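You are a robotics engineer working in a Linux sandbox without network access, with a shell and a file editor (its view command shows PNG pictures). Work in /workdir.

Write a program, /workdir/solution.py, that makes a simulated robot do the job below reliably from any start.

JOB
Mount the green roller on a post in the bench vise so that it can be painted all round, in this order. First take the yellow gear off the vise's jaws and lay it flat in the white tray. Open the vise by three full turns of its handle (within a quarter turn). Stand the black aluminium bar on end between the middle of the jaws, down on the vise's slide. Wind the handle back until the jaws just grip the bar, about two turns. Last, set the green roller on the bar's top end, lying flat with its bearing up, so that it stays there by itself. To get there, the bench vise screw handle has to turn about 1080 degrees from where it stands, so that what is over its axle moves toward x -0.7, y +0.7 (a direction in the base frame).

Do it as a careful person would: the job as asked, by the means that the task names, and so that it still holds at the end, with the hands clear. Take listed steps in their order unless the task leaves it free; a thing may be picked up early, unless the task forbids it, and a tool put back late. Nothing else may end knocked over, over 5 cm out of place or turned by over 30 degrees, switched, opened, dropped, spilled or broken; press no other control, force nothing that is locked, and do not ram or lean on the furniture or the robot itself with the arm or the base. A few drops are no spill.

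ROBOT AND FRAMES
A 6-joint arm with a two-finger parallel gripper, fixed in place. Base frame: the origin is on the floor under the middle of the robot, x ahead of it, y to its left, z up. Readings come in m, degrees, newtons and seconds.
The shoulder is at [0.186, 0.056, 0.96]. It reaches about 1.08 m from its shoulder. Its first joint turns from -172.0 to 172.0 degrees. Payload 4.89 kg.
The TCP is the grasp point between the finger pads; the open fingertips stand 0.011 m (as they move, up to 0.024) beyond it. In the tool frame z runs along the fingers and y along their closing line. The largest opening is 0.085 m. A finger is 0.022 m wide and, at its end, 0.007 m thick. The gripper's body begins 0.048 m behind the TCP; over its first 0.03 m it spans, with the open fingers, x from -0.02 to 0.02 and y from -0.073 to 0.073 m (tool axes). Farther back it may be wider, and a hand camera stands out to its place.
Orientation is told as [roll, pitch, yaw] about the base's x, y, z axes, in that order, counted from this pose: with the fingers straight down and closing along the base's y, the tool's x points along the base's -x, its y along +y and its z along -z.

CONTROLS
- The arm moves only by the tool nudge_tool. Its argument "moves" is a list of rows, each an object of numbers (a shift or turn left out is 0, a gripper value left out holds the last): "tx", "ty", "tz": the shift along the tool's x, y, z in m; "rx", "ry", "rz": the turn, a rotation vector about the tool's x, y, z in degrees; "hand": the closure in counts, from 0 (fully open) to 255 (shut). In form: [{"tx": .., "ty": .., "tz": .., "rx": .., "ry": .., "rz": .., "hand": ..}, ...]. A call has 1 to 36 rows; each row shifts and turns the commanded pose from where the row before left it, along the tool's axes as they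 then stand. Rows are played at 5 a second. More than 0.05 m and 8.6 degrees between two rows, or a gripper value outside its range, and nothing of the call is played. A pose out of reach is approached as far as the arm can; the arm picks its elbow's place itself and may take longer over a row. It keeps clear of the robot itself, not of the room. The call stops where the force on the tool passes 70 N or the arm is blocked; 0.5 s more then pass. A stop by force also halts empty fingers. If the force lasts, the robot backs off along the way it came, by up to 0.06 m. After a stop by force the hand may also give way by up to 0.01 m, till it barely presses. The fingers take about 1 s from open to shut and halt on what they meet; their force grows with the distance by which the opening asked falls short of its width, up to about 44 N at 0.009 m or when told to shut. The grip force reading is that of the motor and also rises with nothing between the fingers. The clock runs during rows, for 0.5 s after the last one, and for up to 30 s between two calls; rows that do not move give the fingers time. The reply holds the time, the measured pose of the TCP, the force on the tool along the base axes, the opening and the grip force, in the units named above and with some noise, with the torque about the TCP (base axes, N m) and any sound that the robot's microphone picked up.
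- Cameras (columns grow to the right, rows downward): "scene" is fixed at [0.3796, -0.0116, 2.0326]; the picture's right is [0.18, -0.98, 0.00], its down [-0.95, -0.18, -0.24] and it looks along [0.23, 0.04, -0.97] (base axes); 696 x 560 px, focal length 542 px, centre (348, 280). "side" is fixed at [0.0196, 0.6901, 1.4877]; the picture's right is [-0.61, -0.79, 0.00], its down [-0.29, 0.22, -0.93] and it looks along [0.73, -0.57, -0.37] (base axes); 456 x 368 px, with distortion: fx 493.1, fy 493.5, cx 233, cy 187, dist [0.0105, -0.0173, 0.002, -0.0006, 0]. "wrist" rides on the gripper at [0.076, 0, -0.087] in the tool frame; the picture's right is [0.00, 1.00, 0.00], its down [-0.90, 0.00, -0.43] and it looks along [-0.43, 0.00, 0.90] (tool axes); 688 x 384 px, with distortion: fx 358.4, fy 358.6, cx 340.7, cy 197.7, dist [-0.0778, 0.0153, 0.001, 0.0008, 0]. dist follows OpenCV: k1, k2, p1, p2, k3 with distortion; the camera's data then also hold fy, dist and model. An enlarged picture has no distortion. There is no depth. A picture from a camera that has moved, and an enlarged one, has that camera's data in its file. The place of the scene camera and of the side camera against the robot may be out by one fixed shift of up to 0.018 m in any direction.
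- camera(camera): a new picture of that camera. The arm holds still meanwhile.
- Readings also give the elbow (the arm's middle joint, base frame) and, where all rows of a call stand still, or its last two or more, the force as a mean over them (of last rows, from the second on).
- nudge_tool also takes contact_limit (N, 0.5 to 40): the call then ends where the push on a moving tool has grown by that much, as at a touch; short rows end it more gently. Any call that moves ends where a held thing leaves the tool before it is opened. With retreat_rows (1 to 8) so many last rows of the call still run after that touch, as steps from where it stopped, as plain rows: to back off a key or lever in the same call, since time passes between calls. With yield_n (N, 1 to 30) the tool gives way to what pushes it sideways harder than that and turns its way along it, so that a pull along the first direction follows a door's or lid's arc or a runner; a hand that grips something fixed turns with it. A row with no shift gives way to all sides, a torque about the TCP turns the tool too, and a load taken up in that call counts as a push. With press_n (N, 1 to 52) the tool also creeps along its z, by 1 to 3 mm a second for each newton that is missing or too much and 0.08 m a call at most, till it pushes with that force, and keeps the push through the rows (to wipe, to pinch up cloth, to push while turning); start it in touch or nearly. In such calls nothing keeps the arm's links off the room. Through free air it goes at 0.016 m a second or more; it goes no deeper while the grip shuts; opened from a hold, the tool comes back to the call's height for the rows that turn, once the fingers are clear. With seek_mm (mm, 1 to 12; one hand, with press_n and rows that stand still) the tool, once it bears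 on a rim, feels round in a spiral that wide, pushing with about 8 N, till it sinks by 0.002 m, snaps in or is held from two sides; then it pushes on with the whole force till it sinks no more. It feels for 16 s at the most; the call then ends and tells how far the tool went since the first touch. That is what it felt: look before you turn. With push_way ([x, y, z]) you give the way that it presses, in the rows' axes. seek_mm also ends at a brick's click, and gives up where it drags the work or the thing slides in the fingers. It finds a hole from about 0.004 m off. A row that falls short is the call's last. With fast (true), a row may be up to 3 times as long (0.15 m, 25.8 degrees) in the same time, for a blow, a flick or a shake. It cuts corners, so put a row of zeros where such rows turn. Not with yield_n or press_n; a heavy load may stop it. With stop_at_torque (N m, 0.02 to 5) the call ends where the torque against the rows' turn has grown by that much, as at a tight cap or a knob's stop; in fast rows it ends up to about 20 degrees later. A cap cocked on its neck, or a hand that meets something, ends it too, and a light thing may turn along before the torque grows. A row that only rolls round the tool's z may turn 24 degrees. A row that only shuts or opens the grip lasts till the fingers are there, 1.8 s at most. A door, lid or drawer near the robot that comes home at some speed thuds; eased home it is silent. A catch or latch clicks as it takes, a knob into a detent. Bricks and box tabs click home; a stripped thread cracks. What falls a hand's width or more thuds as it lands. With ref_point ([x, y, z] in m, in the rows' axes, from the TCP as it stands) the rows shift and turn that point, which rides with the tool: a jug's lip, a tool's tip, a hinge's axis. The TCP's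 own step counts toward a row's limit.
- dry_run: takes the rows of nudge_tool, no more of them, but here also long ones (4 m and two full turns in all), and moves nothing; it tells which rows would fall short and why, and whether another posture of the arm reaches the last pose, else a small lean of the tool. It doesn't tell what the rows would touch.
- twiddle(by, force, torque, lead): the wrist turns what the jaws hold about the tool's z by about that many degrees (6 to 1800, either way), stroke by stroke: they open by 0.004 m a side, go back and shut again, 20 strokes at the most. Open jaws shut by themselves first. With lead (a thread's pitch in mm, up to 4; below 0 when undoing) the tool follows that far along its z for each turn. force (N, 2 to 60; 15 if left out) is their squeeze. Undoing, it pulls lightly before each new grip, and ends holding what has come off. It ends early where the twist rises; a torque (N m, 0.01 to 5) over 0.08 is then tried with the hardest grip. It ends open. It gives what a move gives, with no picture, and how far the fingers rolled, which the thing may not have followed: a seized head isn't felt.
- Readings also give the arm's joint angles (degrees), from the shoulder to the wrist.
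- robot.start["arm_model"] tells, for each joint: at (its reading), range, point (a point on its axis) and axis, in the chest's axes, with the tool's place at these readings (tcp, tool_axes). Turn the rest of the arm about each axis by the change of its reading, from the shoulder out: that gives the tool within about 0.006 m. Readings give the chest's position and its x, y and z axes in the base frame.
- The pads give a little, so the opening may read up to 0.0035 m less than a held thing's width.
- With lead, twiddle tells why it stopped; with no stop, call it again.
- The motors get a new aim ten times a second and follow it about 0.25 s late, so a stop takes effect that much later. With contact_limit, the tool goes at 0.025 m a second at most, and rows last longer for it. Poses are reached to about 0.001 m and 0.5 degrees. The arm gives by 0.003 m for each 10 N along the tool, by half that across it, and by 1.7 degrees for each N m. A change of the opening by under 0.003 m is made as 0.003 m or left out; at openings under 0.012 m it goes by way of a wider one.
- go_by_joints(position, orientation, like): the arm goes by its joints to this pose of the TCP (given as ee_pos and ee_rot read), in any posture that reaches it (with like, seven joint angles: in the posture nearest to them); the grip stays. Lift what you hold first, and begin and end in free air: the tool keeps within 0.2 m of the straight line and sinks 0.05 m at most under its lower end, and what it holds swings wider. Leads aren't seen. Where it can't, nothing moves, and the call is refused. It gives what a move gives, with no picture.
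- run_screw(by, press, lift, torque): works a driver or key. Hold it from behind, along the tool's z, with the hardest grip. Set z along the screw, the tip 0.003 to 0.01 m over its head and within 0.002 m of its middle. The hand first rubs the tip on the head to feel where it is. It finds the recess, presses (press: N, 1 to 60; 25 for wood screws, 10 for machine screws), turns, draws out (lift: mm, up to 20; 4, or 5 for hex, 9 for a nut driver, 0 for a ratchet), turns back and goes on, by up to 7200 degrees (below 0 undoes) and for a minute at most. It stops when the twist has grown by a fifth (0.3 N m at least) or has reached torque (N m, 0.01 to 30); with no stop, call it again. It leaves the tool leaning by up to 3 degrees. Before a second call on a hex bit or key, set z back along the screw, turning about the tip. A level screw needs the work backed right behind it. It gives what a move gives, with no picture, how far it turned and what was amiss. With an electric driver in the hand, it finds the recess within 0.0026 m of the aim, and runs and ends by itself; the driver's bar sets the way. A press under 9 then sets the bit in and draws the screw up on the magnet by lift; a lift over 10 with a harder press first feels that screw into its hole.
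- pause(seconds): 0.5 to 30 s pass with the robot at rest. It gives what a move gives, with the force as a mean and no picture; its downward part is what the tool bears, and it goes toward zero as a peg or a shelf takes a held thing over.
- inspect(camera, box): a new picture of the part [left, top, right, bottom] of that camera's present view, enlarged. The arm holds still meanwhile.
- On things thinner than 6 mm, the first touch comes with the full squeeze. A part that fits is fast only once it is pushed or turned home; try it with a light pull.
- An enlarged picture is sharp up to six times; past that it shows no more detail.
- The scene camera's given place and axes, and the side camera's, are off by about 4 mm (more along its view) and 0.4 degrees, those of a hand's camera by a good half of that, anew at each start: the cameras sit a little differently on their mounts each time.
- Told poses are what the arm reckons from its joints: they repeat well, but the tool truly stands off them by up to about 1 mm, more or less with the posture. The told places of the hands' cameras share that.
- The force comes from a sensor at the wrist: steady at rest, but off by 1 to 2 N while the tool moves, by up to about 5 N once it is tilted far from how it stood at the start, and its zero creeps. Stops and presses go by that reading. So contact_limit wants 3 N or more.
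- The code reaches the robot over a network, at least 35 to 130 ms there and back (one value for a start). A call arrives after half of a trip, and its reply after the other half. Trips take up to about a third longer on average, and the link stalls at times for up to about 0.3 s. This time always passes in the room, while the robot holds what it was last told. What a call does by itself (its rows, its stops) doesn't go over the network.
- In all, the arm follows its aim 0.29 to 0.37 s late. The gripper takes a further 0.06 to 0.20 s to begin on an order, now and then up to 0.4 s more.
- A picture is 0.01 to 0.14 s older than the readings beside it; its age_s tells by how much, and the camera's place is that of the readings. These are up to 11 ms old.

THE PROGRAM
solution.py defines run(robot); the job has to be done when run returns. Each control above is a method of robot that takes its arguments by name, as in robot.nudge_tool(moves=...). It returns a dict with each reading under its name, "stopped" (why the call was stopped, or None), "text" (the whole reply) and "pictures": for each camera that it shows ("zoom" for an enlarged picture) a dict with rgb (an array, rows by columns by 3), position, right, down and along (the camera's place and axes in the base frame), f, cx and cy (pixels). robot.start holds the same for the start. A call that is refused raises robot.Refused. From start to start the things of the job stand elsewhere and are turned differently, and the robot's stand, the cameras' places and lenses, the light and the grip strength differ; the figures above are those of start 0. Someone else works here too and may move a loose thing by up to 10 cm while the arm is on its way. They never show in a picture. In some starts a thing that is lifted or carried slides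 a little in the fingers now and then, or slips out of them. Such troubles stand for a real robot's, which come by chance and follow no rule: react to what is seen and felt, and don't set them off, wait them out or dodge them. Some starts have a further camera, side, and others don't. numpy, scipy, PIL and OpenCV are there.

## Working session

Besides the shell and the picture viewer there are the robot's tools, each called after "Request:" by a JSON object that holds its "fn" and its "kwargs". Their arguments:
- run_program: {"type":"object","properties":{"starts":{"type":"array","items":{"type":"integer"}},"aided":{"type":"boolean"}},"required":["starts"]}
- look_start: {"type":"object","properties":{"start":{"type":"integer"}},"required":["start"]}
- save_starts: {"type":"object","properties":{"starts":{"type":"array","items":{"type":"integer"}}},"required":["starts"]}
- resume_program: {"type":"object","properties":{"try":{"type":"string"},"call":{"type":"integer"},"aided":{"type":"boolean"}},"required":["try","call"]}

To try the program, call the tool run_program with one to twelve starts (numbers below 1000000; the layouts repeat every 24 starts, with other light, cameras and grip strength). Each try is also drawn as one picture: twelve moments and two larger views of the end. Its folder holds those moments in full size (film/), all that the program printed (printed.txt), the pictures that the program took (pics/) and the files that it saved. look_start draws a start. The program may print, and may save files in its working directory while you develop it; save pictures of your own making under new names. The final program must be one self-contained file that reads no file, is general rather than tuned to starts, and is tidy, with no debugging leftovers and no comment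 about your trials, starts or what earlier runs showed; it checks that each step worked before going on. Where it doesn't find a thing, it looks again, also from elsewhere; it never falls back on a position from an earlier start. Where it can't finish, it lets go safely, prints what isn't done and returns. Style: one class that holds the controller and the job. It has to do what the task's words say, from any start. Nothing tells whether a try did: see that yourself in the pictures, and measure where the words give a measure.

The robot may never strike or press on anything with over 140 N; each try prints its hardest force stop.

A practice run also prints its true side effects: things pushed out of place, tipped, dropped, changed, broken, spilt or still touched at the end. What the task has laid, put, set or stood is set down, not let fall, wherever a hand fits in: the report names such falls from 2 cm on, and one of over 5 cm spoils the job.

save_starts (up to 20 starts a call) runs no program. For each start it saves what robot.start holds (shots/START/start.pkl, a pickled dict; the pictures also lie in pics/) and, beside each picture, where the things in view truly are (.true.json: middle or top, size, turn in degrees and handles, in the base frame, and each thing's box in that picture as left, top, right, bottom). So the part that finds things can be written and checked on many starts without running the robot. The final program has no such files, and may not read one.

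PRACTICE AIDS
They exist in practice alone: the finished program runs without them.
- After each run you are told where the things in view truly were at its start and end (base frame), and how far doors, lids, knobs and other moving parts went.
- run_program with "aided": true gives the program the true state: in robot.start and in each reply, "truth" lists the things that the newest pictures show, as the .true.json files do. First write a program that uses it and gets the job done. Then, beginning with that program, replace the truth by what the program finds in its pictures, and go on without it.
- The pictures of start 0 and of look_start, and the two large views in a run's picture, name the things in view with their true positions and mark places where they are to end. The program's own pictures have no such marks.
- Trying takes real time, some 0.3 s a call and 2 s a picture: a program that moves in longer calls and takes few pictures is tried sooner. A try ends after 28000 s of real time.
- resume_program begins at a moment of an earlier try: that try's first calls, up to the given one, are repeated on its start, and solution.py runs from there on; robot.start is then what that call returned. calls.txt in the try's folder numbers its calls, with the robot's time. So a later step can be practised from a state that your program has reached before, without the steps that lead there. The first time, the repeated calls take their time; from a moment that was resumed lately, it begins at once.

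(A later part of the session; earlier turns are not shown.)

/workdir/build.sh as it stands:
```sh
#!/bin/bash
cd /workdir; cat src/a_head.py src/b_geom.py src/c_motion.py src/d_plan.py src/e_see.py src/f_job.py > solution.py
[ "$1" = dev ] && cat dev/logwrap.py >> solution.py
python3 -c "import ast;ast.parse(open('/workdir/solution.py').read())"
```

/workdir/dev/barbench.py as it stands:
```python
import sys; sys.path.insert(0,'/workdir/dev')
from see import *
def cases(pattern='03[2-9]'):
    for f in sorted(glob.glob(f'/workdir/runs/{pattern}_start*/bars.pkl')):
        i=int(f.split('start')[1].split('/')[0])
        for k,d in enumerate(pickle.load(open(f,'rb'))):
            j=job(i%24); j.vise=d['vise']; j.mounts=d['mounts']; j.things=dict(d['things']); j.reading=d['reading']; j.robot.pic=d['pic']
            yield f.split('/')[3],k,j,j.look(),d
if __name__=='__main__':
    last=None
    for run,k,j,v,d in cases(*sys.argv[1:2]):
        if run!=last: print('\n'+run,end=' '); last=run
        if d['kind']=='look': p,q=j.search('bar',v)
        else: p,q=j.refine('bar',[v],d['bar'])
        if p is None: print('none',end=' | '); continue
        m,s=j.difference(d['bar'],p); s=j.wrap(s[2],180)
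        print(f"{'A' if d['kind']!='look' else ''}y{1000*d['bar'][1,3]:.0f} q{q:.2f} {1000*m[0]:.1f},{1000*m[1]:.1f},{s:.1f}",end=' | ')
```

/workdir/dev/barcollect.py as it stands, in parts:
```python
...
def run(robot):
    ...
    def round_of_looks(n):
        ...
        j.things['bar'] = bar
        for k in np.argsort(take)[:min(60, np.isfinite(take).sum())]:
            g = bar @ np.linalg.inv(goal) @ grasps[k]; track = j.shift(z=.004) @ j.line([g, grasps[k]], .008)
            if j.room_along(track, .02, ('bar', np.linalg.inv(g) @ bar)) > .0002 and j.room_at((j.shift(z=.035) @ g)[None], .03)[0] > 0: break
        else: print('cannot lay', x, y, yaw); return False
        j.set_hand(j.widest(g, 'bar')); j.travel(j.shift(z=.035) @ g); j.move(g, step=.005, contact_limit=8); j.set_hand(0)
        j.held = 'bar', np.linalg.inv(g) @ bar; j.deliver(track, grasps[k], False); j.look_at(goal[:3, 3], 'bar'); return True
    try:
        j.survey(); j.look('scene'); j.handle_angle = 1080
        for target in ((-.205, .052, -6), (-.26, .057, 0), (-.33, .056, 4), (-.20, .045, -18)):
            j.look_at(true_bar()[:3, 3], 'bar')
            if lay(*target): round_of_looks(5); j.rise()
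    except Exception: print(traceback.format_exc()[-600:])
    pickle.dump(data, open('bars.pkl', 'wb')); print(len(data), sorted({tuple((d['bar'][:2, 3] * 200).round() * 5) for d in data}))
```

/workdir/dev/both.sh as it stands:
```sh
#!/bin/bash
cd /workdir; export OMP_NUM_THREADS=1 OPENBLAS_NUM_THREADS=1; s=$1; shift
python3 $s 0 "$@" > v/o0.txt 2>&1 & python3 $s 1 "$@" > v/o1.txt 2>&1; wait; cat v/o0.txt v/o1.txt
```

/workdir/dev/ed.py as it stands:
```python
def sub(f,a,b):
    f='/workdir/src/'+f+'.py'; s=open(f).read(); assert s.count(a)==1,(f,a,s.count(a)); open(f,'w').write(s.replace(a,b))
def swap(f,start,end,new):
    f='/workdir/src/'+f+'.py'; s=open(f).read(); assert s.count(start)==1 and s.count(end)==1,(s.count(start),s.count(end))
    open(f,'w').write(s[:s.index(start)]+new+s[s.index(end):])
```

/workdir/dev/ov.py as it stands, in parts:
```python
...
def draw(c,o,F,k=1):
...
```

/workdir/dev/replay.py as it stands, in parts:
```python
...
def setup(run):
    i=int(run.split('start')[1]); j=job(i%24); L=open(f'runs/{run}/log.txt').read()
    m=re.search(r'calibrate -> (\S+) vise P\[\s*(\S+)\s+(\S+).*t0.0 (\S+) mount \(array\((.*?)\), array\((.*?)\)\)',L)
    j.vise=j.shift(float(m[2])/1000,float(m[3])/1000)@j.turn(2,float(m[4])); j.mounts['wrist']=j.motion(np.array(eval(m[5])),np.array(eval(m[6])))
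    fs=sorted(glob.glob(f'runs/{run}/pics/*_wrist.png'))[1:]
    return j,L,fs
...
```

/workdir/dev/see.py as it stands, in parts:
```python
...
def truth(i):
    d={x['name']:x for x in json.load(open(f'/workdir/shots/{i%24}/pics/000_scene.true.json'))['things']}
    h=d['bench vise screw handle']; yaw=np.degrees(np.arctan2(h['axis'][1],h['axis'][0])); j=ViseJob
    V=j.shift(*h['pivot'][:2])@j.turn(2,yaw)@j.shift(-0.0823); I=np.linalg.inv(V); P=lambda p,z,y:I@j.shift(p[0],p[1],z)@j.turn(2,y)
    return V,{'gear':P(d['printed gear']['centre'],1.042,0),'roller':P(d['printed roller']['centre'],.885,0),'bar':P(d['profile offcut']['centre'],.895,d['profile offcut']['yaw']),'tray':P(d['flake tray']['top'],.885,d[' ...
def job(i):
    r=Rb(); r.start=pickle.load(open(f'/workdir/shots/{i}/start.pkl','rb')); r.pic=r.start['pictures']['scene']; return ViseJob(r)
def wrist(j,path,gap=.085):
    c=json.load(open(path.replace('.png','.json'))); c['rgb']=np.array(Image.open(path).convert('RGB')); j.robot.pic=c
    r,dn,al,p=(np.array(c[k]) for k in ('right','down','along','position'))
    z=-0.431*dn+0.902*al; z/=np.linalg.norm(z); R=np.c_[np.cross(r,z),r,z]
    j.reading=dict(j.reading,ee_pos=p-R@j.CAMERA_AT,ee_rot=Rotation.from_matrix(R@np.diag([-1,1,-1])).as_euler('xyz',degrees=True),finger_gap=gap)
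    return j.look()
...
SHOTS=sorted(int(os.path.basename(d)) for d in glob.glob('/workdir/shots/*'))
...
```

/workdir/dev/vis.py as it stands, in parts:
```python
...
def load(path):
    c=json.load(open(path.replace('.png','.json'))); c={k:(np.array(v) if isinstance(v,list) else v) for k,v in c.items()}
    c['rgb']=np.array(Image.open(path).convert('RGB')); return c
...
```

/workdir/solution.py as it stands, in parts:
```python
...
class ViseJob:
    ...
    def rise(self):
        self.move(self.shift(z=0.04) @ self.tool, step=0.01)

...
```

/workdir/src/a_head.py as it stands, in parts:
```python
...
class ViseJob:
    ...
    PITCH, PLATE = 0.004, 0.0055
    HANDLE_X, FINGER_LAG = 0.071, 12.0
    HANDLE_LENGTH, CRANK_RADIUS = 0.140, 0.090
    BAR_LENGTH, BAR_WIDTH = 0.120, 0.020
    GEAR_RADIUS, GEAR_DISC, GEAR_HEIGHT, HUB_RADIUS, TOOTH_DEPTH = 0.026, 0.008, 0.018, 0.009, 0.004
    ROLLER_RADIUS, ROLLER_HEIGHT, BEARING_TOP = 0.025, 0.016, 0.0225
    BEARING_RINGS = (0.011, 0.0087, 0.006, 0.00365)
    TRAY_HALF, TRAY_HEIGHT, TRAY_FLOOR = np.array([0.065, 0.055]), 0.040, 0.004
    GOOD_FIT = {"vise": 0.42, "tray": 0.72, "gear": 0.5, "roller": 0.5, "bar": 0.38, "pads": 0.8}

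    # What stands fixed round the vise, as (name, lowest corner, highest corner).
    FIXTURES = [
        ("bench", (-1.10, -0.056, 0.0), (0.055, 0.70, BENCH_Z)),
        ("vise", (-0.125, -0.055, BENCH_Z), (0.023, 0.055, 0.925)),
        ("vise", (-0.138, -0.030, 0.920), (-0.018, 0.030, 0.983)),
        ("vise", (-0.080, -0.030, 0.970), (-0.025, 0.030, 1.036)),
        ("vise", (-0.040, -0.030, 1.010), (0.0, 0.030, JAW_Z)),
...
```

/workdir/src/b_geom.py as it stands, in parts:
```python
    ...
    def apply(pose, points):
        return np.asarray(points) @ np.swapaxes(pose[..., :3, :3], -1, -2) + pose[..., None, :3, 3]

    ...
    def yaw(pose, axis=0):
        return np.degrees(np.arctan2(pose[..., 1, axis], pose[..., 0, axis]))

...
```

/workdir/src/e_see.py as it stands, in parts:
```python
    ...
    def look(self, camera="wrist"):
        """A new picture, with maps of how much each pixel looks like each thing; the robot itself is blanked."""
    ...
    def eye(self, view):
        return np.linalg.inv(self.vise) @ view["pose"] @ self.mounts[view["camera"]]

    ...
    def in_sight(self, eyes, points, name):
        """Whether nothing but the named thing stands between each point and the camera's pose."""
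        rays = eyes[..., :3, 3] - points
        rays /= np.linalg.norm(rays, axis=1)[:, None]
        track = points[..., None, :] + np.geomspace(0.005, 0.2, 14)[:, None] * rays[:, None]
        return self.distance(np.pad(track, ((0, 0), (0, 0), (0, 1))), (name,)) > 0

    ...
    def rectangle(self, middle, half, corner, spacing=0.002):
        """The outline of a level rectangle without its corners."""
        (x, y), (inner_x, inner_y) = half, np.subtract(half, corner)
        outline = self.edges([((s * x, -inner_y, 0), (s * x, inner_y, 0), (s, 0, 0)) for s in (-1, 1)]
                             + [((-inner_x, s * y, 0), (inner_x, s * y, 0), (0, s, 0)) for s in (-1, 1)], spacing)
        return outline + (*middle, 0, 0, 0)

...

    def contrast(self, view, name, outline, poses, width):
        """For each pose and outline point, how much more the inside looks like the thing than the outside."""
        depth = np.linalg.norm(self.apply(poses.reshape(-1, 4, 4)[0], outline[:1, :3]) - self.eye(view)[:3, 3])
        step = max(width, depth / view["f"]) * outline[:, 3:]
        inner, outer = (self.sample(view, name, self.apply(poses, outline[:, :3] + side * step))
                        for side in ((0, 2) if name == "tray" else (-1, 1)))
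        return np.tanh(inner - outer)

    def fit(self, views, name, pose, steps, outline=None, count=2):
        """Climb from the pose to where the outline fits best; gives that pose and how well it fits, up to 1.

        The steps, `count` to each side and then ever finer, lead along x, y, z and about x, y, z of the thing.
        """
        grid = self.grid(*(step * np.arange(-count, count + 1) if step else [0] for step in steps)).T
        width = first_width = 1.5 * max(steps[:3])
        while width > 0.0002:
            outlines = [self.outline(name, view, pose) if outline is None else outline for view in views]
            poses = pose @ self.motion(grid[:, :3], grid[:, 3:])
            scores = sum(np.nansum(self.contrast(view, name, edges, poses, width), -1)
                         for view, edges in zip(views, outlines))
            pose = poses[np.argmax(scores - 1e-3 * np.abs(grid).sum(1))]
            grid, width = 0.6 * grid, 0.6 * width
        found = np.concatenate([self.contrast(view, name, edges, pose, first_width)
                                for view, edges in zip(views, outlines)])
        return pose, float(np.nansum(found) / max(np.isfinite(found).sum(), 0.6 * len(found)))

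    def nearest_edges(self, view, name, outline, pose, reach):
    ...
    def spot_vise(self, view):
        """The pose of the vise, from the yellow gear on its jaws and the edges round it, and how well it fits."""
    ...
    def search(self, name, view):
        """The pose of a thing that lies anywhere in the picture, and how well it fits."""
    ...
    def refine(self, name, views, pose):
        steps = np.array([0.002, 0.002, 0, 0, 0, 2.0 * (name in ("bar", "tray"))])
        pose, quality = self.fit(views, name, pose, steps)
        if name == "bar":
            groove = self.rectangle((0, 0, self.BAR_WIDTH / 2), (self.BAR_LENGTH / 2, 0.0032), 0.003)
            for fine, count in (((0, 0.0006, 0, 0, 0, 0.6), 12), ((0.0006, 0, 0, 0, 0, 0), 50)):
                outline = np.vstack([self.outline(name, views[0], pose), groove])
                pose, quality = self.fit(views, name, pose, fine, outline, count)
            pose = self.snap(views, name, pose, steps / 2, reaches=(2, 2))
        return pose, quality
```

```bash
cd /workdir && cp -r src src_v031 && cat > dev/barscene.py <<'E'
import sys; sys.path.insert(0,'/workdir/dev')
from see import *
part=int(sys.argv[1]); out=[]
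items=[(i,None) for i in SHOTS]+[(int(r.split('start')[1]),r) for r in sorted(glob.glob('/workdir/runs/031_*'))]
for i,r in items[part::2]:
    j=job(i if r is None else i%24); T,th=truth(i)
    if r:
        c=json.load(open(r+'/pics/001_scene.json')); c['rgb']=np.array(Image.open(r+'/pics/001_scene.png').convert('RGB')); j.robot.pic=c
    v=j.look('scene'); j.vise,q=j.spot_vise(v)
    for name in ('tray','gear','roller'):
        p,q=j.search(name,v)
        if q>.35: j.things[name]=p
    p,q=j.search('bar',v); e=1000*np.linalg.norm((p-th['bar'])[:2,3])
    out.append(f"{i}:{q:.2f}/{e:.0f}"+('!!' if e>15 else ''))
print(*out)
E
echo OLD; dev/both.sh dev/barscene.py
python3 - <<'E'
import sys; sys.path.insert(0,'dev')
from ed import *
sub('e_see','''            groove = self.rectangle((0, 0, self.BAR_WIDTH / 2), (self.BAR_LENGTH / 2, 0.0032), 0.003)
            for fine, count in (((0, 0.0006, 0, 0, 0, 0.6), 12), ((0.0006, 0, 0, 0, 0, 0), 50)):
                outline = np.vstack([self.outline(name, views[0], pose), groove])
                pose, quality = self.fit(views, name, pose, fine, outline, count)
''','''            along, across = ((0.0006, 0, 0, 0, 0, 0), 50), ((0, 0.0006, 0, 0, 0, 0.6), 22)
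            for fine, count in (along, across, along):
                pose, quality = self.fit(views, name, pose, fine, self.bar_marks(views[0], pose), count)
''')
sub('e_see','''    def contrast(self, view,''','''    def bar_marks(self, view, pose):
        """The groove and the ends of the lying bar, which stay crisp where its sides fade into shadow."""
        silhouette = self.outline("bar", view, pose)
        groove = self.rectangle((0, 0, self.BAR_WIDTH / 2), (self.BAR_LENGTH / 2, 0.0032), 0.003, 0.004)
        groove = groove[self.in_sight(self.eye(view), self.apply(pose, groove[:, :3]), "bar")]
        return np.vstack([groove, *[silhouette[np.abs(silhouette[:, 3]) > 0.5]] * 4])

    def contrast(self, view,''')
E
echo NEW; dev/both.sh dev/barscene.py; python3 dev/barbench.py | sed 's/ | /|/g'
```

```text
OLD
0:0.61/1 2:0.78/1 4:0.64/2 6:0.82/3 8:0.47/11 10:0.60/4 12:0.53/13 14:0.67/3 16:0.48/10 18:0.55/3 20:0.80/3 22:0.66/1 24:0.62/5 26:0.70/1 28:0.54/3 30:0.84/1 32:0.43/12 43:0.81/1 1003:0.79/3 1005:0.88/2 1007:0.63/1 1009:0.50/4 113:0.65/2 126:0.87/3 128:0.65/383!!
1:0.64/1 3:0.82/2 5:0.79/2 7:0.76/2 9:0.52/5 11:0.52/2 13:0.69/2 15:0.66/1 17:0.64/1 19:0.79/1 21:0.61/2 23:0.67/2 25:0.71/1 27:0.79/2 29:0.74/1 31:0.61/1 33:0.45/4 67:0.80/1 1004:0.72/2 1006:0.87/3 1008:0.84/3 1010:0.65/2 123:0.72/3 127:0.86/2 129:0.55/2
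NEW
0:0.72/1 2:0.82/1 4:0.81/3 6:0.88/3 8:0.61/3 10:0.65/4 12:0.46/2 14:0.83/2 16:0.44/2 18:0.57/3 20:0.78/3 22:0.77/1 24:0.69/4 26:0.74/1 28:0.48/5 30:0.89/1 32:0.63/6 43:0.79/1 1003:0.76/4 1005:0.92/2 1007:0.76/1 1009:0.50/7 113:0.73/3 126:0.91/3 128:0.69/378!!
1:0.65/1 3:0.86/2 5:0.83/1 7:0.79/2 9:0.79/5 11:0.56/2 13:0.61/3 15:0.80/2 17:0.75/1 19:0.76/1 21:0.70/2 23:0.79/2 25:0.65/1 27:0.86/2 29:0.81/1 31:0.70/1 33:0.68/4 67:0.78/1 1004:0.76/2 1006:0.90/3 1008:0.87/3 1010:0.72/2 123:0.79/3 127:0.88/2 129:0.80/2

032_start106 y47 q0.86 -0.6,0.4,0.6|y47 q0.85 -0.6,0.0,0.7|y47 q0.71 -0.4,-0.1,0.6|y47 q0.81 -0.5,-0.2,0.6|y47 q0.67 -0.8,-0.4,0.9|y47 q0.70 -0.4,-0.3,0.7|y47 q0.80 -0.8,0.3,0.6|y47 q0.86 -0.9,-0.1,0.6|y47 q0.74 -0.2,-0.4,0.7|y47 q0.79 -0.5,-0.4,0.6|
032_start113 y-26 q0.86 0.3,0.2,-0.8|y-26 q0.86 0.5,0.1,-0.8|y-26 q0.76 -0.1,2.3,-0.9|y-26 q0.86 0.9,2.0,-0.8|y-26 q0.84 0.1,2.0,-0.8|y-26 q0.83 -1.1,0.7,-1.0|y-13 q0.83 -0.1,-0.5,-0.4|y-13 q0.80 0.3,-0.1,-0.4|y-13 q0.76 -0.3,2.6,-0.5|y-13 q0.80 0.7,1.7,-0.4|
032_start17 y-25 q0.97 0.3,0.7,0.1|y-25 q0.97 0.1,0.8,0.1|y-25 q0.91 -0.1,0.0,-0.0|y-25 q0.95 -0.4,-0.0,0.1|y-25 q0.92 0.3,-0.1,0.1|y-25 q0.88 0.8,0.7,0.1|y-12 q0.95 0.1,0.3,0.2|y-12 q0.95 -0.0,0.4,0.2|y-12 q0.91 0.1,-0.4,0.2|y-12 q0.95 -0.3,-0.2,0.2|
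032_start23 y38 q0.90 -0.5,-0.0,-0.1|y38 q0.88 -0.5,0.2,-0.1|y38 q0.79 -0.7,0.1,-0.2|y38 q0.86 -0.5,-0.3,-0.2|y38 q0.76 -0.5,-0.1,0.2|y38 q0.80 -0.2,-0.2,0.1|y51 q0.88 -0.2,-0.1,-0.2|y51 q0.85 -0.3,0.1,-0.2|y51 q0.75 -0.2,-0.2,-0.3|y51 q0.85 -0.5,-0.2,-0.3|
032_start8 y51 q0.95 -1.3,-1.3,0.3|y51 q0.94 -1.7,-1.1,0.5|y51 q0.83 -1.3,-0.8,0.7|y51 q0.94 -1.5,-0.7,0.5|y51 q0.81 -1.3,-0.5,0.8|y51 q0.82 -1.2,-1.4,0.7|y51 q0.95 -1.7,-1.1,0.5|y51 q0.93 -1.8,-0.6,0.5|y51 q0.85 -1.3,-1.1,0.6|y51 q0.91 -1.6,-0.8,0.4|
032_start9 y51 q0.90 0.1,-0.6,0.5|y51 q0.89 0.3,-1.0,0.5|y51 q0.82 0.3,-0.8,0.6|y51 q0.88 0.5,-1.0,0.5|y51 q0.76 0.6,-0.6,0.6|y51 q0.79 -0.3,-0.2,0.1|y-29 q0.90 -0.0,-0.3,0.5|y-29 q0.87 0.4,-0.8,0.5|y-29 q0.85 0.4,-0.9,0.5|y-29 q0.90 0.6,-0.9,0.5|
033_start106 y50 q0.83 0.2,0.3,-0.4|y50 q0.82 0.1,0.4,-0.5|y50 q0.74 0.1,0.1,-0.4|y50 q0.82 0.1,0.1,-0.4|y50 q0.67 0.1,-0.1,-0.2|y57 q0.87 -0.5,0.4,0.5|y57 q0.81 -0.4,0.3,0.4|y57 q0.73 -0.2,-0.4,0.5|y57 q0.82 -0.3,0.3,0.5|y57 q0.49 0.8,-0.0,0.5|y55 q0.84 -0.7,0.3,0.3|y55 q0.81 -0.6,0.3,0.2|y55 q0.77 -0.4,-0.1,0.3|y55 q0.80 -0.7,0.2,0.1|y55 q0.60 -0.6,-0.5,0.4|y43 q0.75 0.0,-0.3,-0.3|y43 q0.62 0.3,-0.5,-0.6|y43 q0.58 0.5,-0.4,-0.5|y43 q0.77 0.2,-0.4,-0.4|y43 q0.52 0.6,-0.3,-0.5|
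033_start113 y52 q0.80 0.9,-0.0,-1.1|y52 q0.79 1.3,0.0,-1.2|y52 q0.66 0.6,2.6,-1.1|y52 q0.81 1.4,2.1,-1.1|y52 q0.62 -0.6,22.1,0.1|y57 q0.84 1.0,0.3,-0.9|y57 q0.79 1.7,0.2,-1.0|y57 q0.66 1.4,2.0,-0.9|y57 q0.82 1.8,1.9,-0.8|y57 q0.51 0.8,2.8,-1.1|y57 q0.83 1.0,0.3,-0.3|y57 q0.81 1.7,0.3,-0.4|y57 q0.71 0.8,1.5,-0.4|y57 q0.81 2.0,2.0,-0.2|y57 q0.56 -0.6,2.2,0.5|y45 q0.79 0.7,0.5,-0.8|y45 q0.77 2.0,0.6,-0.6|y45 q0.59 1.1,1.9,-0.8|y45 q0.79 0.9,1.9,-0.9|y45 q0.00 -27.5,45.2,16.8|
033_start128 y25 q0.92 -1.0,0.0,0.1|y25 q0.92 -1.2,0.3,0.1|y25 q0.86 -1.1,-0.0,0.1|y25 q0.94 -0.7,-0.3,0.1|y25 q0.85 -0.5,-0.3,0.1|y58 q0.89 -1.0,0.6,-0.4|y58 q0.91 -1.0,0.5,-0.5|y58 q0.76 -0.3,-0.1,-0.3|y58 q0.88 -0.2,0.1,-0.3|y58 q0.70 -0.4,0.3,-0.3|y58 q0.90 -0.7,0.8,-0.4|y58 q0.91 -0.8,0.5,-0.4|y58 q0.82 -0.7,0.1,-0.4|y58 q0.87 -0.5,-0.0,-0.4|y58 q0.56 -0.4,0.1,-0.2|y44 q0.84 -0.2,0.0,0.2|y44 q0.83 -0.3,-0.3,0.3|y44 q0.65 0.0,-0.6,0.1|y44 q0.80 0.4,-0.8,0.2|y44 q0.66 0.4,-0.8,-0.0|
033_start23 y51 q0.81 -0.7,0.4,-0.3|y51 q0.83 -0.3,-0.1,-0.3|y51 q0.70 -0.4,0.3,-0.3|y51 q0.81 -0.5,-0.4,-0.4|y51 q0.76 -0.5,0.0,-0.3|y52 q0.79 -0.1,0.1,-0.2|y52 q0.74 -0.3,0.4,-0.0|y52 q0.54 -0.6,0.2,-0.1|y52 q0.82 -0.3,0.6,-0.3|y52 q0.68 -0.5,-0.1,0.3|y54 q0.84 -0.2,0.7,0.1|y54 q0.85 -0.1,0.4,0.1|y54 q0.76 -0.3,0.5,0.2|y54 q0.82 -0.7,-0.0,0.1|y54 q0.66 -0.5,0.1,0.1|y45 q0.62 -0.3,-0.3,0.2|y45 q0.58 0.2,-0.3,0.3|y45 q0.57 -0.5,-0.2,0.1|y45 q0.78 -0.2,-0.1,0.1|y45 q0.63 0.6,-0.4,0.3|
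```

```bash
cd /workdir && cat > dev/barneg.py <<'E'
import sys; sys.path.insert(0,'/workdir/dev')
from replay import *
part=int(sys.argv[1])
for r in sorted(glob.glob('/workdir/runs/031_*'))[part::2]:
    run=os.path.basename(r); j,L,fs=setup(run); i=int(run.split('start')[1]); T,th=truth(i); out=[]
    for f in fs:
        j.things={k:v for k,v in th.items() if k in('tray',)}
        v=wrist(j,f); p,q=j.search('bar',v)
        if q>.2 and np.linalg.norm((p-th['bar'])[:2,3])>.015: out.append(f"{f[-13:-10]}:{q:.2f}@{1000*p[0,3]:.0f},{1000*p[1,3]:.0f},{j.yaw(p):.0f}")
    print(run,*out)
E
dev/both.sh dev/barneg.py; grep -h "find bar" runs/031_*/log.txt | cut -c1-70
```

```text
<string>:827: RuntimeWarning: invalid value encountered in divide
031_start113 026:0.41@-813,59,-1 039:0.65@-190,-51,173 057:0.64@-175,-35,146 107:0.37@42,121,27 114:0.40@-475,-34,111
031_start126 004:0.45@-246,-23,33 012:0.31@-640,41,164 037:0.45@-484,137,37 106:0.38@50,117,44 112:0.49@-495,-35,77
031_start128 012:0.37@-605,49,-1 058:0.25@-601,50,1 066:0.39@-264,8,144 084:0.93@-300,-1,6 088:0.98@-300,-1,6 144:0.38@24,137,-0
<string>:827: RuntimeWarning: invalid value encountered in divide
031_start123 004:0.27@-225,22,148 012:0.40@-607,76,1 026:0.83@-897,36,171 036:0.29@-642,76,0 037:0.29@-642,76,0 131:0.50@52,35,83
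031_start127 012:0.39@-714,74,-0 036:0.30@-497,-21,51 037:0.21@-509,-14,65 040:0.52@-248,21,146 062:0.60@-291,20,164 065:0.84@-292,20,164 068:0.94@-292,21,164 071:0.99@-292,21,164 120:0.40@-486,119,106 126:0.23@-9,140,143 130:0.43@36,197,166
031_start129 004:0.62@-186,-22,151 012:0.27@-623,54,-0 040:0.27@-151,-46,105 064:0.81@-358,-24,165 067:0.86@-359,-24,165 069:0.91@-359,-25,165 073:0.71@-359,-24,165 115:0.50@41,121,25 121:0.31@-473,3,90 127:0.35@25,159,9 130:0.38@26,160,15
   #43 [122] find bar -> P[-237.3  -26.8  895. ] y174 t0.0  (0.6s)
   #42 [118] find bar -> P[-287.4    9.6  895. ] y16 t0.0  (0.5s)
   #43 [109] find bar -> P[-383.5  -24.9  895. ] y16 t0.0  (0.5s)
   #43 [113] find bar -> P[-354.   -34.8  895. ] y161 t0.0  (0.5s)
   #51 [123] find bar -> P[-291.9   20.8  895. ] y164 t0.0  (1.1s)
   #46 [119] find bar -> P[-247.8   51.2  895. ] y5 t0.0  (1.7s)
   #52 [135] find bar -> P[-247.8   51.4  895. ] y5 t0.0  (0.5s)
   #64 [155] find bar -> P[-300.3   -0.7  895. ] y6 t0.0  (0.5s)
   #44 [120] find bar -> P[-358.5   47.6  895. ] y171 t0.0  (0.6s)
   #52 [135] find bar -> P[-358.7  -24.9  895. ] y165 t0.0  (1.0s)
```

```bash
cd /workdir && cat src/a_head.py src/b_geom.py src/c_motion.py src/d_plan.py src/e_see.py src/f_job.py | sed -n 827p; cat > dev/t.py <<'E'
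import sys; sys.path.insert(0,'/workdir/dev')
from replay import *
ims=[]
for run,n in (('031_start113','039'),('031_start113','057'),('031_start123','026'),('031_start129','004')):
    j,L,fs=setup(run); i=int(run.split('start')[1]); T,th=truth(i); j.things={'tray':th['tray']}
    v=wrist(j,f'runs/{run}/pics/{n}_wrist.png'); p,q=j.search('bar',v); o=j.bar_marks(v,p)
    c=j.contrast(v,'bar',o,p,.0009); print(q,len(o),np.isfinite(c).sum(),(np.abs(o[:,3])>.5).sum())
    ims.append(draw(j,v,j.apply(p,o[:,:3])))
Image.fromarray(np.vstack([np.hstack(ims[:2]),np.hstack(ims[2:])])).save('v/a.png')
E
python3 dev/t.py
```

```text
        return pose, float(np.nansum(found) / max(np.isfinite(found).sum(), 0.6 * len(found)))
0.6464750170707703 168 91 110
0.6444087781404194 128 119 89
0.8260790506998698 60 60 2
0.6162840190686678 106 106 90
```

View /workdir/v/a.png

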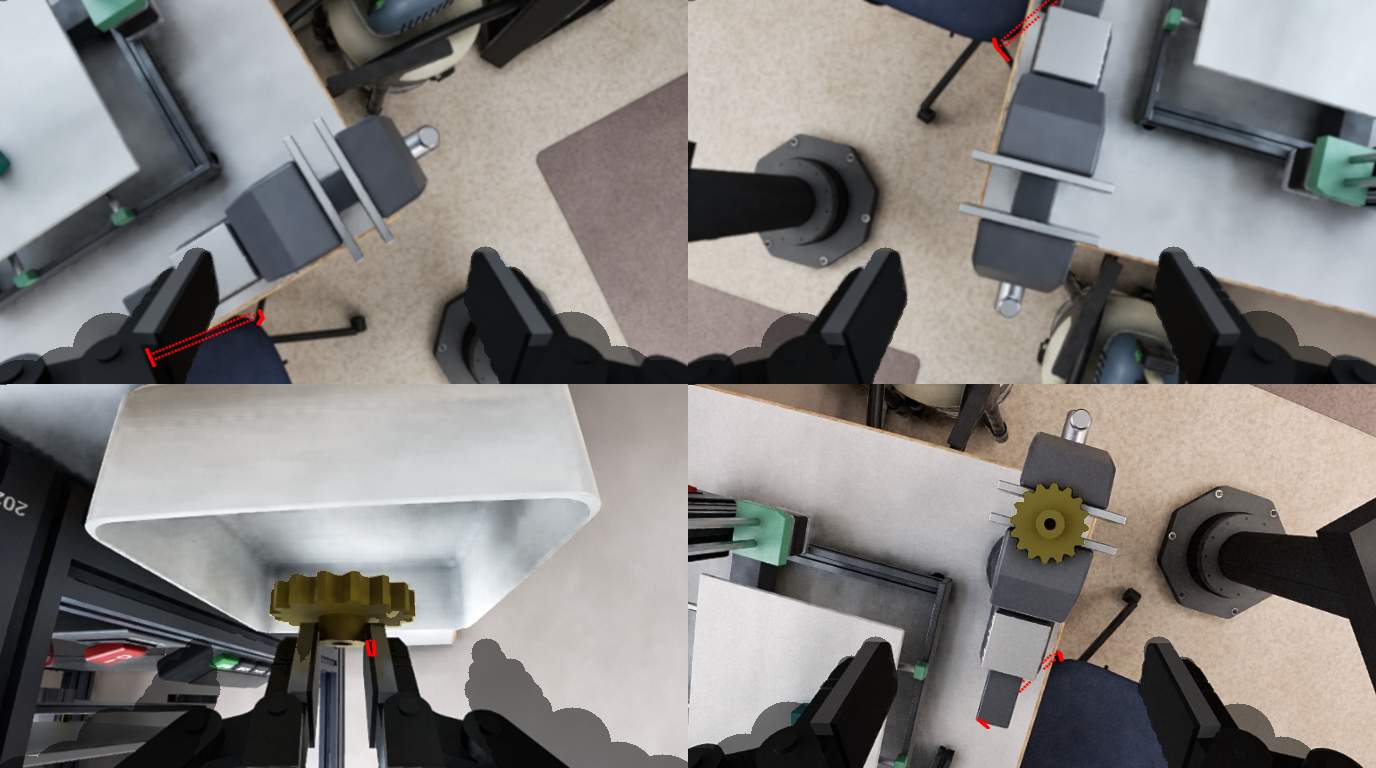

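```bash
cd /workdir && python3 - <<'E'
import sys; sys.path.insert(0,'dev')
from ed import *
swap('e_see','    def bar_marks(self','    def contrast(self, view,','''    def bar_marks(self, view, pose):
        """The groove and the ends of the lying bar, which stay crisp where its sides fade into shadow."""
        silhouette = self.outline("bar", view, pose)
        groove = self.rectangle((0, 0, self.BAR_WIDTH / 2), (self.BAR_LENGTH / 2, 0.0032), 0.003, 0.004)
        return groove, np.tile(silhouette[np.abs(silhouette[:, 3]) > 0.5], (4, 1))

''')
sub('e_see','''    def fit(self, views, name, pose,''','''    def agreement(self, views, name, outlines, pose, width):
        """How well the outlines, one for each view, fit at the pose: up to 1, and less if much is hidden."""
        found = np.concatenate([self.contrast(view, name, edges, pose, width) for view, edges in zip(views, outlines)])
        return float(np.nansum(found) / max(np.isfinite(found).sum(), 0.6 * len(found), 1))

    def fit(self, views, name, pose,''')
sub('e_see','''        found = np.concatenate([self.contrast(view, name, edges, pose, first_width)
                                for view, edges in zip(views, outlines)])
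        return pose, float(np.nansum(found) / max(np.isfinite(found).sum(), 0.6 * len(found)))
''','''        return pose, self.agreement(views, name, outlines, pose, first_width)
''')
sub('e_see','''                pose, quality = self.fit(views, name, pose, fine, self.bar_marks(views[0], pose), count)
''','''                marks = self.bar_marks(views[0], pose)
                pose = self.fit(views, name, pose, fine, np.vstack(marks), count)[0]
            quality = min(self.agreement(views, name, [outline], pose, 0.001) for outline in marks)
''')
E
grep -n "def contrast" -A8 src/e_see.py; dev/both.sh dev/barneg.py;  dev/both.sh dev/barscene.py; python3 dev/barbench.py | python3 -c "
import sys,re
for l in sys.stdin:
    if not l.strip(): continue
    print(l.split()[0],*[m[0]+('!!' if max(abs(float(m[1])),abs(float(m[2])))>3.2 or abs(float(m[3]))>2 else '') for m in re.findall(r'q(\S+) (\S+),(\S+),(\S+)',l)])"
```

```text
129:    def contrast(self, view, name, outline, poses, width):
130-        """For each pose and outline point, how much more the inside looks like the thing than the outside."""
131-        depth = np.linalg.norm(self.apply(poses.reshape(-1, 4, 4)[0], outline[:1, :3]) - self.eye(view)[:3, 3])
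132-        step = max(width, depth / view["f"]) * outline[:, 3:]
133-        inner, outer = (self.sample(view, name, self.apply(poses, outline[:, :3] + side * step))
134-                        for side in ((0, 2) if name == "tray" else (-1, 1)))
135-        return np.tanh(inner - outer)
136-
137-    def agreement(self, views, name, outlines, pose, width):
031_start113 012:0.29@-630,71,0
031_start126 012:0.36@-640,41,164
031_start128 034:0.33@-629,72,0 035:0.37@-603,73,0 058:0.26@-601,50,1 084:0.94@-300,-1,-174 088:0.83@-300,-1,6
031_start123 012:0.23@-614,33,171 131:0.34@46,36,80
031_start127 012:0.33@-731,74,0 020:0.26@38,75,13 062:0.56@-291,20,164 065:0.84@-292,20,164 068:0.94@-292,21,164 071:0.83@-292,21,164 120:0.30@-486,119,106
031_start129 012:0.27@-623,54,-0 064:0.55@-358,-24,165 067:0.87@-359,-24,165 069:0.92@-359,-25,165 073:0.57@-359,-24,165
0:0.57/1 2:0.64/1 4:0.61/3 6:0.72/3 8:0.55/3 10:0.64/4 12:0.43/2 14:0.70/2 16:0.40/2 18:0.56/3 20:0.72/3 22:0.58/1 24:0.55/4 26:0.67/1 28:0.42/5 30:0.75/1 32:0.55/2 43:0.73/1 1003:0.59/4 1005:0.84/2 1007:0.55/1 1009:0.15/7 113:0.48/3 126:0.79/3 128:0.58/382!!
1:0.55/1 3:0.69/2 5:0.56/1 7:0.57/2 9:0.54/5 11:0.52/2 13:0.56/3 15:0.78/2 17:0.68/1 19:0.73/1 21:0.59/2 23:0.73/2 25:0.65/1 27:0.68/2 29:0.50/1 31:0.61/1 33:0.35/4 67:0.70/1 1004:0.67/2 1006:0.82/3 1008:0.77/3 1010:0.47/2 123:0.44/3 127:0.84/2 129:0.53/2
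032_start106 0.85 0.84 0.72 0.83 0.63 0.73 0.82 0.85 0.74 0.80
032_start113 0.87 0.87 0.79 0.86 0.84 0.81 0.68 0.66 0.77 0.75
032_start17 0.97 0.97 0.88 0.96 0.85 0.86 0.78 0.83 0.86 0.79
032_start23 0.91 0.88 0.73 0.86 0.69 0.74 0.88 0.86 0.74 0.86
032_start8 0.95 0.94 0.80 0.94 0.80 0.82 0.95 0.94 0.85 0.92
032_start9 0.91 0.88 0.72 0.88 0.60 0.74 0.91 0.87 0.78 0.92
033_start106 0.84 0.84 0.70 0.83 0.69 0.87 0.84 0.76 0.84 0.48 0.83 0.83 0.76 0.82 0.60 0.74 0.58 0.54 0.77 0.25
033_start113 0.82 0.80 0.69 0.84 0.51!! 0.82 0.79 0.67 0.84 0.50 0.81 0.83 0.71 0.83 0.43 0.74 0.75 0.51 0.80 0.00!!
033_start128 0.93 0.93 0.81 0.95 0.80 0.90 0.90 0.77 0.90 0.66 0.92 0.92 0.84 0.88 0.58 0.79 0.81 0.62 0.75 0.62
033_start23 0.83 0.85 0.72 0.84 0.75 0.73 0.76 0.53 0.84 0.69 0.86 0.84 0.75 0.83 0.61 0.57 0.52 0.53 0.78 0.57
```

```bash
cd /workdir && python3 - <<'E'
s=open('dev/barcollect.py').read()
s=s.replace("j.handle_angle = 1080\n","j.handle_angle = 1080; j.things.pop('gear', None)\n        round_of_looks(1); j.rise()\n")
s=s.replace("round_of_looks(5)","round_of_looks(1)").replace("((-.205, .052, -6), (-.26, .057, 0), (-.33, .056, 4), (-.20, .045, -18))","((-.205, .052, -6), (-.26, .055, 0), (-.33, .052, 4), (-.20, .045, -18), (-.3, .02, 60), (-.22, -.03, 10))")
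s=s.replace("sorted({tuple((d['bar'][:2, 3] * 200).round() * 5) for d in data})","''")
open('dev/barcollect.py','w').write(s)
E
sed -i 's/"bar": 0.38/"bar": 0.42/' src/a_head.py; ./build.sh && cat dev/barcollect.py >> solution.py
```

```text
(no output)
```

Request:
{"fn": "run_program", "kwargs": {"starts": [113,106,128,1], "aided": true}}

```text
start 113: the program ran to its end; ended at 259 s after 129 calls; force stops 0; side effects: none; picture: runs/034_start113/film.png
truly, at the start (base frame, m): printed gear middle [0.22, -0.75, 1.051], turned -180.0 degrees; flake tray top [0.83, -0.755, 0.889], turned -90.0 degrees; bench vise screw handle middle [0.137, -0.745, 0.927], turned to 360.0 degrees (shut -1080.0, open 5400.0); profile offcut middle [0.461, -0.72, 0.895], turned -6.0 degrees; printed roller middle [0.71, -0.75, 0.893], turned -180.0 degrees
truly, at the end (base frame, m): printed gear middle [0.22, -0.75, 1.051], turned -180.0 degrees; flake tray top [0.83, -0.755, 0.889], turned -90.0 degrees; bench vise screw handle middle [0.137, -0.745, 0.927], turned to 360.0 degrees (shut -1080.0, open 5400.0); profile offcut middle [0.426, -0.789, 0.895], turned -18.0 degrees; printed roller middle [0.71, -0.75, 0.893], turned -180.0 degrees; test cube middle [0.465, -0.925, 0.973], turned -170.0 degrees; green-trim printer bed middle [0.465, -0.955, 0.954], slid to -0.0 (shut -0.02, open 0.12); bench vise jaw middle [0.244, -0.745, 0.965], slid to 0.004 (shut -0.012, open 0.06); green-trim printer print head middle [0.495, -0.984, 1.103], slid to 0.0 (shut -0.08, open 0.14); green-trim printer gantry middle [0.516, -1.006, 1.1], slid to -0.0 (shut -0.09, open 0.095); second printed roller bearing middle [0.71, -0.75, 0.904], slid to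 0.0 (shut 0.0, open 0.006); green-trim printer head cable middle [0.544, -1.079, 1.102]; green-trim printer feed tube middle [0.593, -0.943, 1.244]; green-trim printer power switch middle [0.276, -1.095, 0.96], turned to -12.0 degrees (shut -12.0, open 12.0); green-trim printer load button middle [0.452, -1.017, 1.296], slid to -0.0 (shut 0.0, open 0.003); green-trim printer unload button middle [0.425, -1.017, 1.296], slid to -0.0 (shut 0.0, open 0.003)
truly, parts that move: bench vise screw handle turns from -1080 (shut) to 5400 (open) degrees: 360 at the start, 360 to 360 on the way, 360 at the end; bench vise jaw slides from -12 (shut) to 60 (open) mm: 4 at the start, 4 to 4 on the way, 4 at the end; green-trim printer print button slides from 0 (shut) to 3 (open) mm: -0 at the start, -0 to -0 on the way, -0 at the end; green-trim printer home button slides from 0 (shut) to 3 (open) mm: -0 at the start, -0 to -0 on the way, -0 at the end; green-trim printer unload button slides from 0 (shut) to 3 (open) mm: -0 at the start, -0 to -0 on the way, -0 at the end; green-trim printer print head slides from -80 (shut) to 140 (open) mm: 0 at the start, 0 to 0 on the way, 0 at the end; green-trim printer load button slides from 0 (shut) to 3 (open) mm: -0 at the start, -0 to -0 on the way, -0 at the end; green-trim printer heat button slides from 0 (shut) to 3 (open) mm: -0 at the start, -0 to -0 on the way, -0 at the end
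cannot lay -0.3 0.02 60
12

start 106: the program ran to its end; ended at 217 s after 112 calls; force stops 0; side effects: vise jaw is still touched; picture: runs/034_start106/film.png
truly, at the start (base frame, m): printed gear middle [0.445, 0.615, 1.051], turned -45.0 degrees; flake tray top [0.017, 1.05, 0.889], turned 45.0 degrees; bench vise screw handle middle [0.501, 0.553, 0.927], turned to 360.0 degrees (shut -1080.0, open 5400.0); profile offcut middle [0.205, 0.916, 0.895], turned 149.0 degrees; printed roller middle [0.099, 0.962, 0.893], turned -45.0 degrees
truly, at the end (base frame, m): printed gear middle [0.445, 0.615, 1.051], turned -45.0 degrees; flake tray top [0.017, 1.05, 0.889], turned 45.0 degrees; bench vise screw handle middle [0.501, 0.553, 0.927], turned to 360.0 degrees (shut -1080.0, open 5400.0); profile offcut middle [0.328, 0.787, 0.895], turned 117.0 degrees; printed roller middle [0.099, 0.962, 0.893], turned -45.0 degrees; test cube middle [0.396, 0.912, 0.973], turned -35.0 degrees; green-trim printer bed middle [0.417, 0.934, 0.954], slid to -0.0 (shut -0.02, open 0.12); bench vise jaw middle [0.425, 0.629, 0.965], slid to 0.004 (shut -0.012, open 0.06); green-trim printer print head middle [0.416, 0.975, 1.103], slid to 0.0 (shut -0.08, open 0.14); second printed roller bearing middle [0.099, 0.962, 0.904], slid to 0.0 (shut 0.0, open 0.006); green-trim printer gantry middle [0.417, 1.005, 1.1], slid to -0.0 (shut -0.09, open 0.095); green-trim printer power switch middle [0.649, 0.899, 0.96], turned to -12.0 degrees (shut -12.0, open 12.0); green-trim printer head cable middle [0.449, 1.077, 1.102]; green-trim printer feed tube middle [0.318, 1.016, 1.244]; flake tray middle [0.017, 1.05, 0.905], turned 45.0 degrees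; green-trim printer unload button middle [0.489, 0.949, 1.296], slid to -0.0 (shut 0.0, open 0.003)
truly, parts that move: bench vise screw handle turns from -1080 (shut) to 5400 (open) degrees: 360 at the start, 360 to 360 on the way, 360 at the end; bench vise jaw slides from -12 (shut) to 60 (open) mm: 4 at the start, 4 to 4 on the way, 4 at the end; green-trim printer print button slides from 0 (shut) to 3 (open) mm: -0 at the start, -0 to -0 on the way, -0 at the end; green-trim printer home button slides from 0 (shut) to 3 (open) mm: -0 at the start, -0 to -0 on the way, -0 at the end; green-trim printer unload button slides from 0 (shut) to 3 (open) mm: -0 at the start, -0 to -0 on the way, -0 at the end; green-trim printer print head slides from -80 (shut) to 140 (open) mm: 0 at the start, 0 to 0 on the way, 0 at the end; green-trim printer load button slides from 0 (shut) to 3 (open) mm: -0 at the start, -0 to -0 on the way, -0 at the end; green-trim printer heat button slides from 0 (shut) to 3 (open) mm: -0 at the start, -0 to -0 on the way, -0 at the end
Traceback (most recent call last):
  File "solution.py", line 1437, in run
    if lay(*target): round_of_looks(1); j.rise()
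                     ~~~~~~~~~~~~~~^^^
  File "solution.py", line 1420, in round_of_looks
    j.set_hand(j.widest(grasp, 'bar')); j.travel(j.shift(z=.035) @ grasp); j.look(); note('above')
                                        ~~~~~~~~^^^^^^^^^^^^^^^^^^^^^^^^^
  File "solution.py", line 461, in travel
    raise RuntimeError(f"the arm did not get through ({stopped})")
RuntimeError: the arm did not get through (the arm fell short)

9

start 128: the program ran to its end; ended at 238 s after 123 calls; force stops 1, the hardest at 70 N; side effects: vise jaw is still touched; picture: runs/034_start128/film.png
truly, at the start (base frame, m): printed gear middle [0.55, 0.32, 1.051], turned -90.0 degrees; flake tray top [0.555, 0.93, 0.889], turned 0.0 degrees; bench vise screw handle middle [0.545, 0.236, 0.927], turned to 360.0 degrees (shut -1080.0, open 5400.0); profile offcut middle [0.597, 0.571, 0.895], turned 94.0 degrees; bench vise jaws top [0.545, 0.317, 0.977], turned -90.0 degrees; printed roller middle [0.55, 0.81, 0.893], turned -90.0 degrees; bench vise jaw middle [0.545, 0.344, 0.965], slid to 0.004 (shut -0.012, open 0.06)
truly, at the end (base frame, m): printed gear middle [0.55, 0.32, 1.051], turned -90.0 degrees; flake tray top [0.555, 0.93, 0.889], turned 0.0 degrees; bench vise screw handle middle [0.545, 0.236, 0.927], turned to 360.0 degrees (shut -1080.0, open 5400.0); profile offcut middle [0.588, 0.525, 0.895], turned 73.0 degrees; bench vise jaws top [0.545, 0.317, 0.977], turned -90.0 degrees; printed roller middle [0.55, 0.81, 0.893], turned -90.0 degrees; test cube middle [0.725, 0.565, 0.973], turned -80.0 degrees; green-trim printer bed middle [0.755, 0.565, 0.954], slid to 0.0002 (shut -0.02, open 0.12); bench vise jaw middle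 [0.545, 0.344, 0.965], slid to 0.004 (shut -0.012, open 0.06); green-trim printer print head middle [0.784, 0.595, 1.103], slid to 0.0 (shut -0.08, open 0.14); green-trim printer gantry middle [0.806, 0.615, 1.1], slid to -0.0 (shut -0.09, open 0.095); second printed roller bearing middle [0.55, 0.81, 0.904], slid to 0.0 (shut 0.0, open 0.006); green-trim printer head cable middle [0.879, 0.644, 1.102]; green-trim printer feed tube middle [0.743, 0.693, 1.244]; green-trim printer unload button middle [0.817, 0.525, 1.296], slid to -0.0 (shut 0.0, open 0.003); green-trim printer load button middle [0.817, 0.552, 1.296], slid to -0.0 (shut 0.0, open 0.003)
truly, parts that move: bench vise screw handle turns from -1080 (shut) to 5400 (open) degrees: 360 at the start, 360 to 360 on the way, 360 at the end; bench vise jaw slides from -12 (shut) to 60 (open) mm: 4 at the start, 4 to 4 on the way, 4 at the end; green-trim printer print button slides from 0 (shut) to 3 (open) mm: -0 at the start, -0 to -0 on the way, -0 at the end; green-trim printer home button slides from 0 (shut) to 3 (open) mm: -0 at the start, -0 to -0 on the way, -0 at the end; green-trim printer unload button slides from 0 (shut) to 3 (open) mm: -0 at the start, -0 to -0 on the way, -0 at the end; green-trim printer print head slides from -80 (shut) to 140 (open) mm: 0 at the start, 0 to 0 on the way, 0 at the end; green-trim printer load button slides from 0 (shut) to 3 (open) mm: -0 at the start, -0 to -0 on the way, -0 at the end; green-trim printer heat button slides from 0 (shut) to 3 (open) mm: -0 at the start, -0 to -0 on the way, -0 at the end
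rget): round_of_looks(1); j.rise()
                     ~~~~~~~~~~~~~~^^^
  File "solution.py", line 1420, in round_of_looks
    j.set_hand(j.widest(grasp, 'bar')); j.travel(j.shift(z=.035) @ grasp); j.look(); note('above')
                                        ~~~~~~~~^^^^^^^^^^^^^^^^^^^^^^^^^
  File "solution.py", line 461, in travel
    raise RuntimeError(f"the arm did not get through ({stopped})")
RuntimeError: the arm did not get through (stopped in row 19: the force on the tool passed its limit at 70 N (the readings are from after the stop); the commanded pose is now the measured one)

11

start 1: the program ran to its end; ended at 265 s after 144 calls; force stops 0; side effects: none; picture: runs/034_start1/film.png
truly, at the start (base frame, m): printed gear middle [0.32, -0.6, 1.051], turned 180.0 degrees; flake tray top [0.93, -0.605, 0.889], turned -90.0 degrees; bench vise screw handle middle [0.236, -0.595, 0.927], turned to 360.0 degrees (shut -1080.0, open 5400.0); profile offcut middle [0.587, -0.613, 0.895], turned 138.0 degrees; bench vise jaws top [0.317, -0.595, 0.977], turned 180.0 degrees; printed roller middle [0.81, -0.6, 0.893], turned 180.0 degrees
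truly, at the end (base frame, m): printed gear middle [0.32, -0.6, 1.051], turned 180.0 degrees; flake tray top [0.93, -0.605, 0.889], turned -90.0 degrees; bench vise screw handle middle [0.236, -0.595, 0.927], turned to 360.0 degrees (shut -1080.0, open 5400.0); profile offcut middle [0.545, -0.567, 0.895], turned -171.0 degrees; bench vise jaws top [0.317, -0.595, 0.977], turned 180.0 degrees; printed roller middle [0.81, -0.6, 0.893], turned 180.0 degrees; test cube middle [0.565, -0.776, 0.973], turned -170.0 degrees; bench vise jaw middle [0.344, -0.595, 0.965], slid to 0.004 (shut -0.012, open 0.06); green-trim printer bed middle [0.565, -0.806, 0.954], slid to 0.0012 (shut -0.02, open 0.12); second printed roller bearing middle [0.81, -0.6, 0.904], slid to 0.0 (shut 0.0, open 0.006); green-trim printer print head middle [0.595, -0.834, 1.103], slid to 0.0 (shut -0.08, open 0.14); green-trim printer gantry middle [0.615, -0.856, 1.1], slid to -0.0 (shut -0.09, open 0.095); green-trim printer feed tube middle [0.693, -0.793, 1.244]; flake tray middle [0.93, -0.605, 0.905], turned -90.0 degrees; green-trim printer head cable middle [0.643, -0.929, 1.102]; green-trim printer heat button middle [0.579, -0.867, 1.296], slid to -0.0 (shut 0.0, open 0.003)
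truly, parts that move: bench vise screw handle turns from -1080 (shut) to 5400 (open) degrees: 360 at the start, 360 to 360 on the way, 360 at the end; bench vise jaw slides from -12 (shut) to 60 (open) mm: 4 at the start, 4 to 4 on the way, 4 at the end; green-trim printer print button slides from 0 (shut) to 3 (open) mm: -0 at the start, -0 to -0 on the way, -0 at the end; green-trim printer home button slides from 0 (shut) to 3 (open) mm: -0 at the start, -0 to -0 on the way, -0 at the end; green-trim printer unload button slides from 0 (shut) to 3 (open) mm: -0 at the start, -0 to -0 on the way, -0 at the end; green-trim printer print head slides from -80 (shut) to 140 (open) mm: 0 at the start, 0 to 0 on the way, 0 at the end; green-trim printer load button slides from 0 (shut) to 3 (open) mm: -0 at the start, -0 to -0 on the way, -0 at the end; green-trim printer heat button slides from 0 (shut) to 3 (open) mm: -0 at the start, -0 to -0 on the way, -0 at the end
14
```

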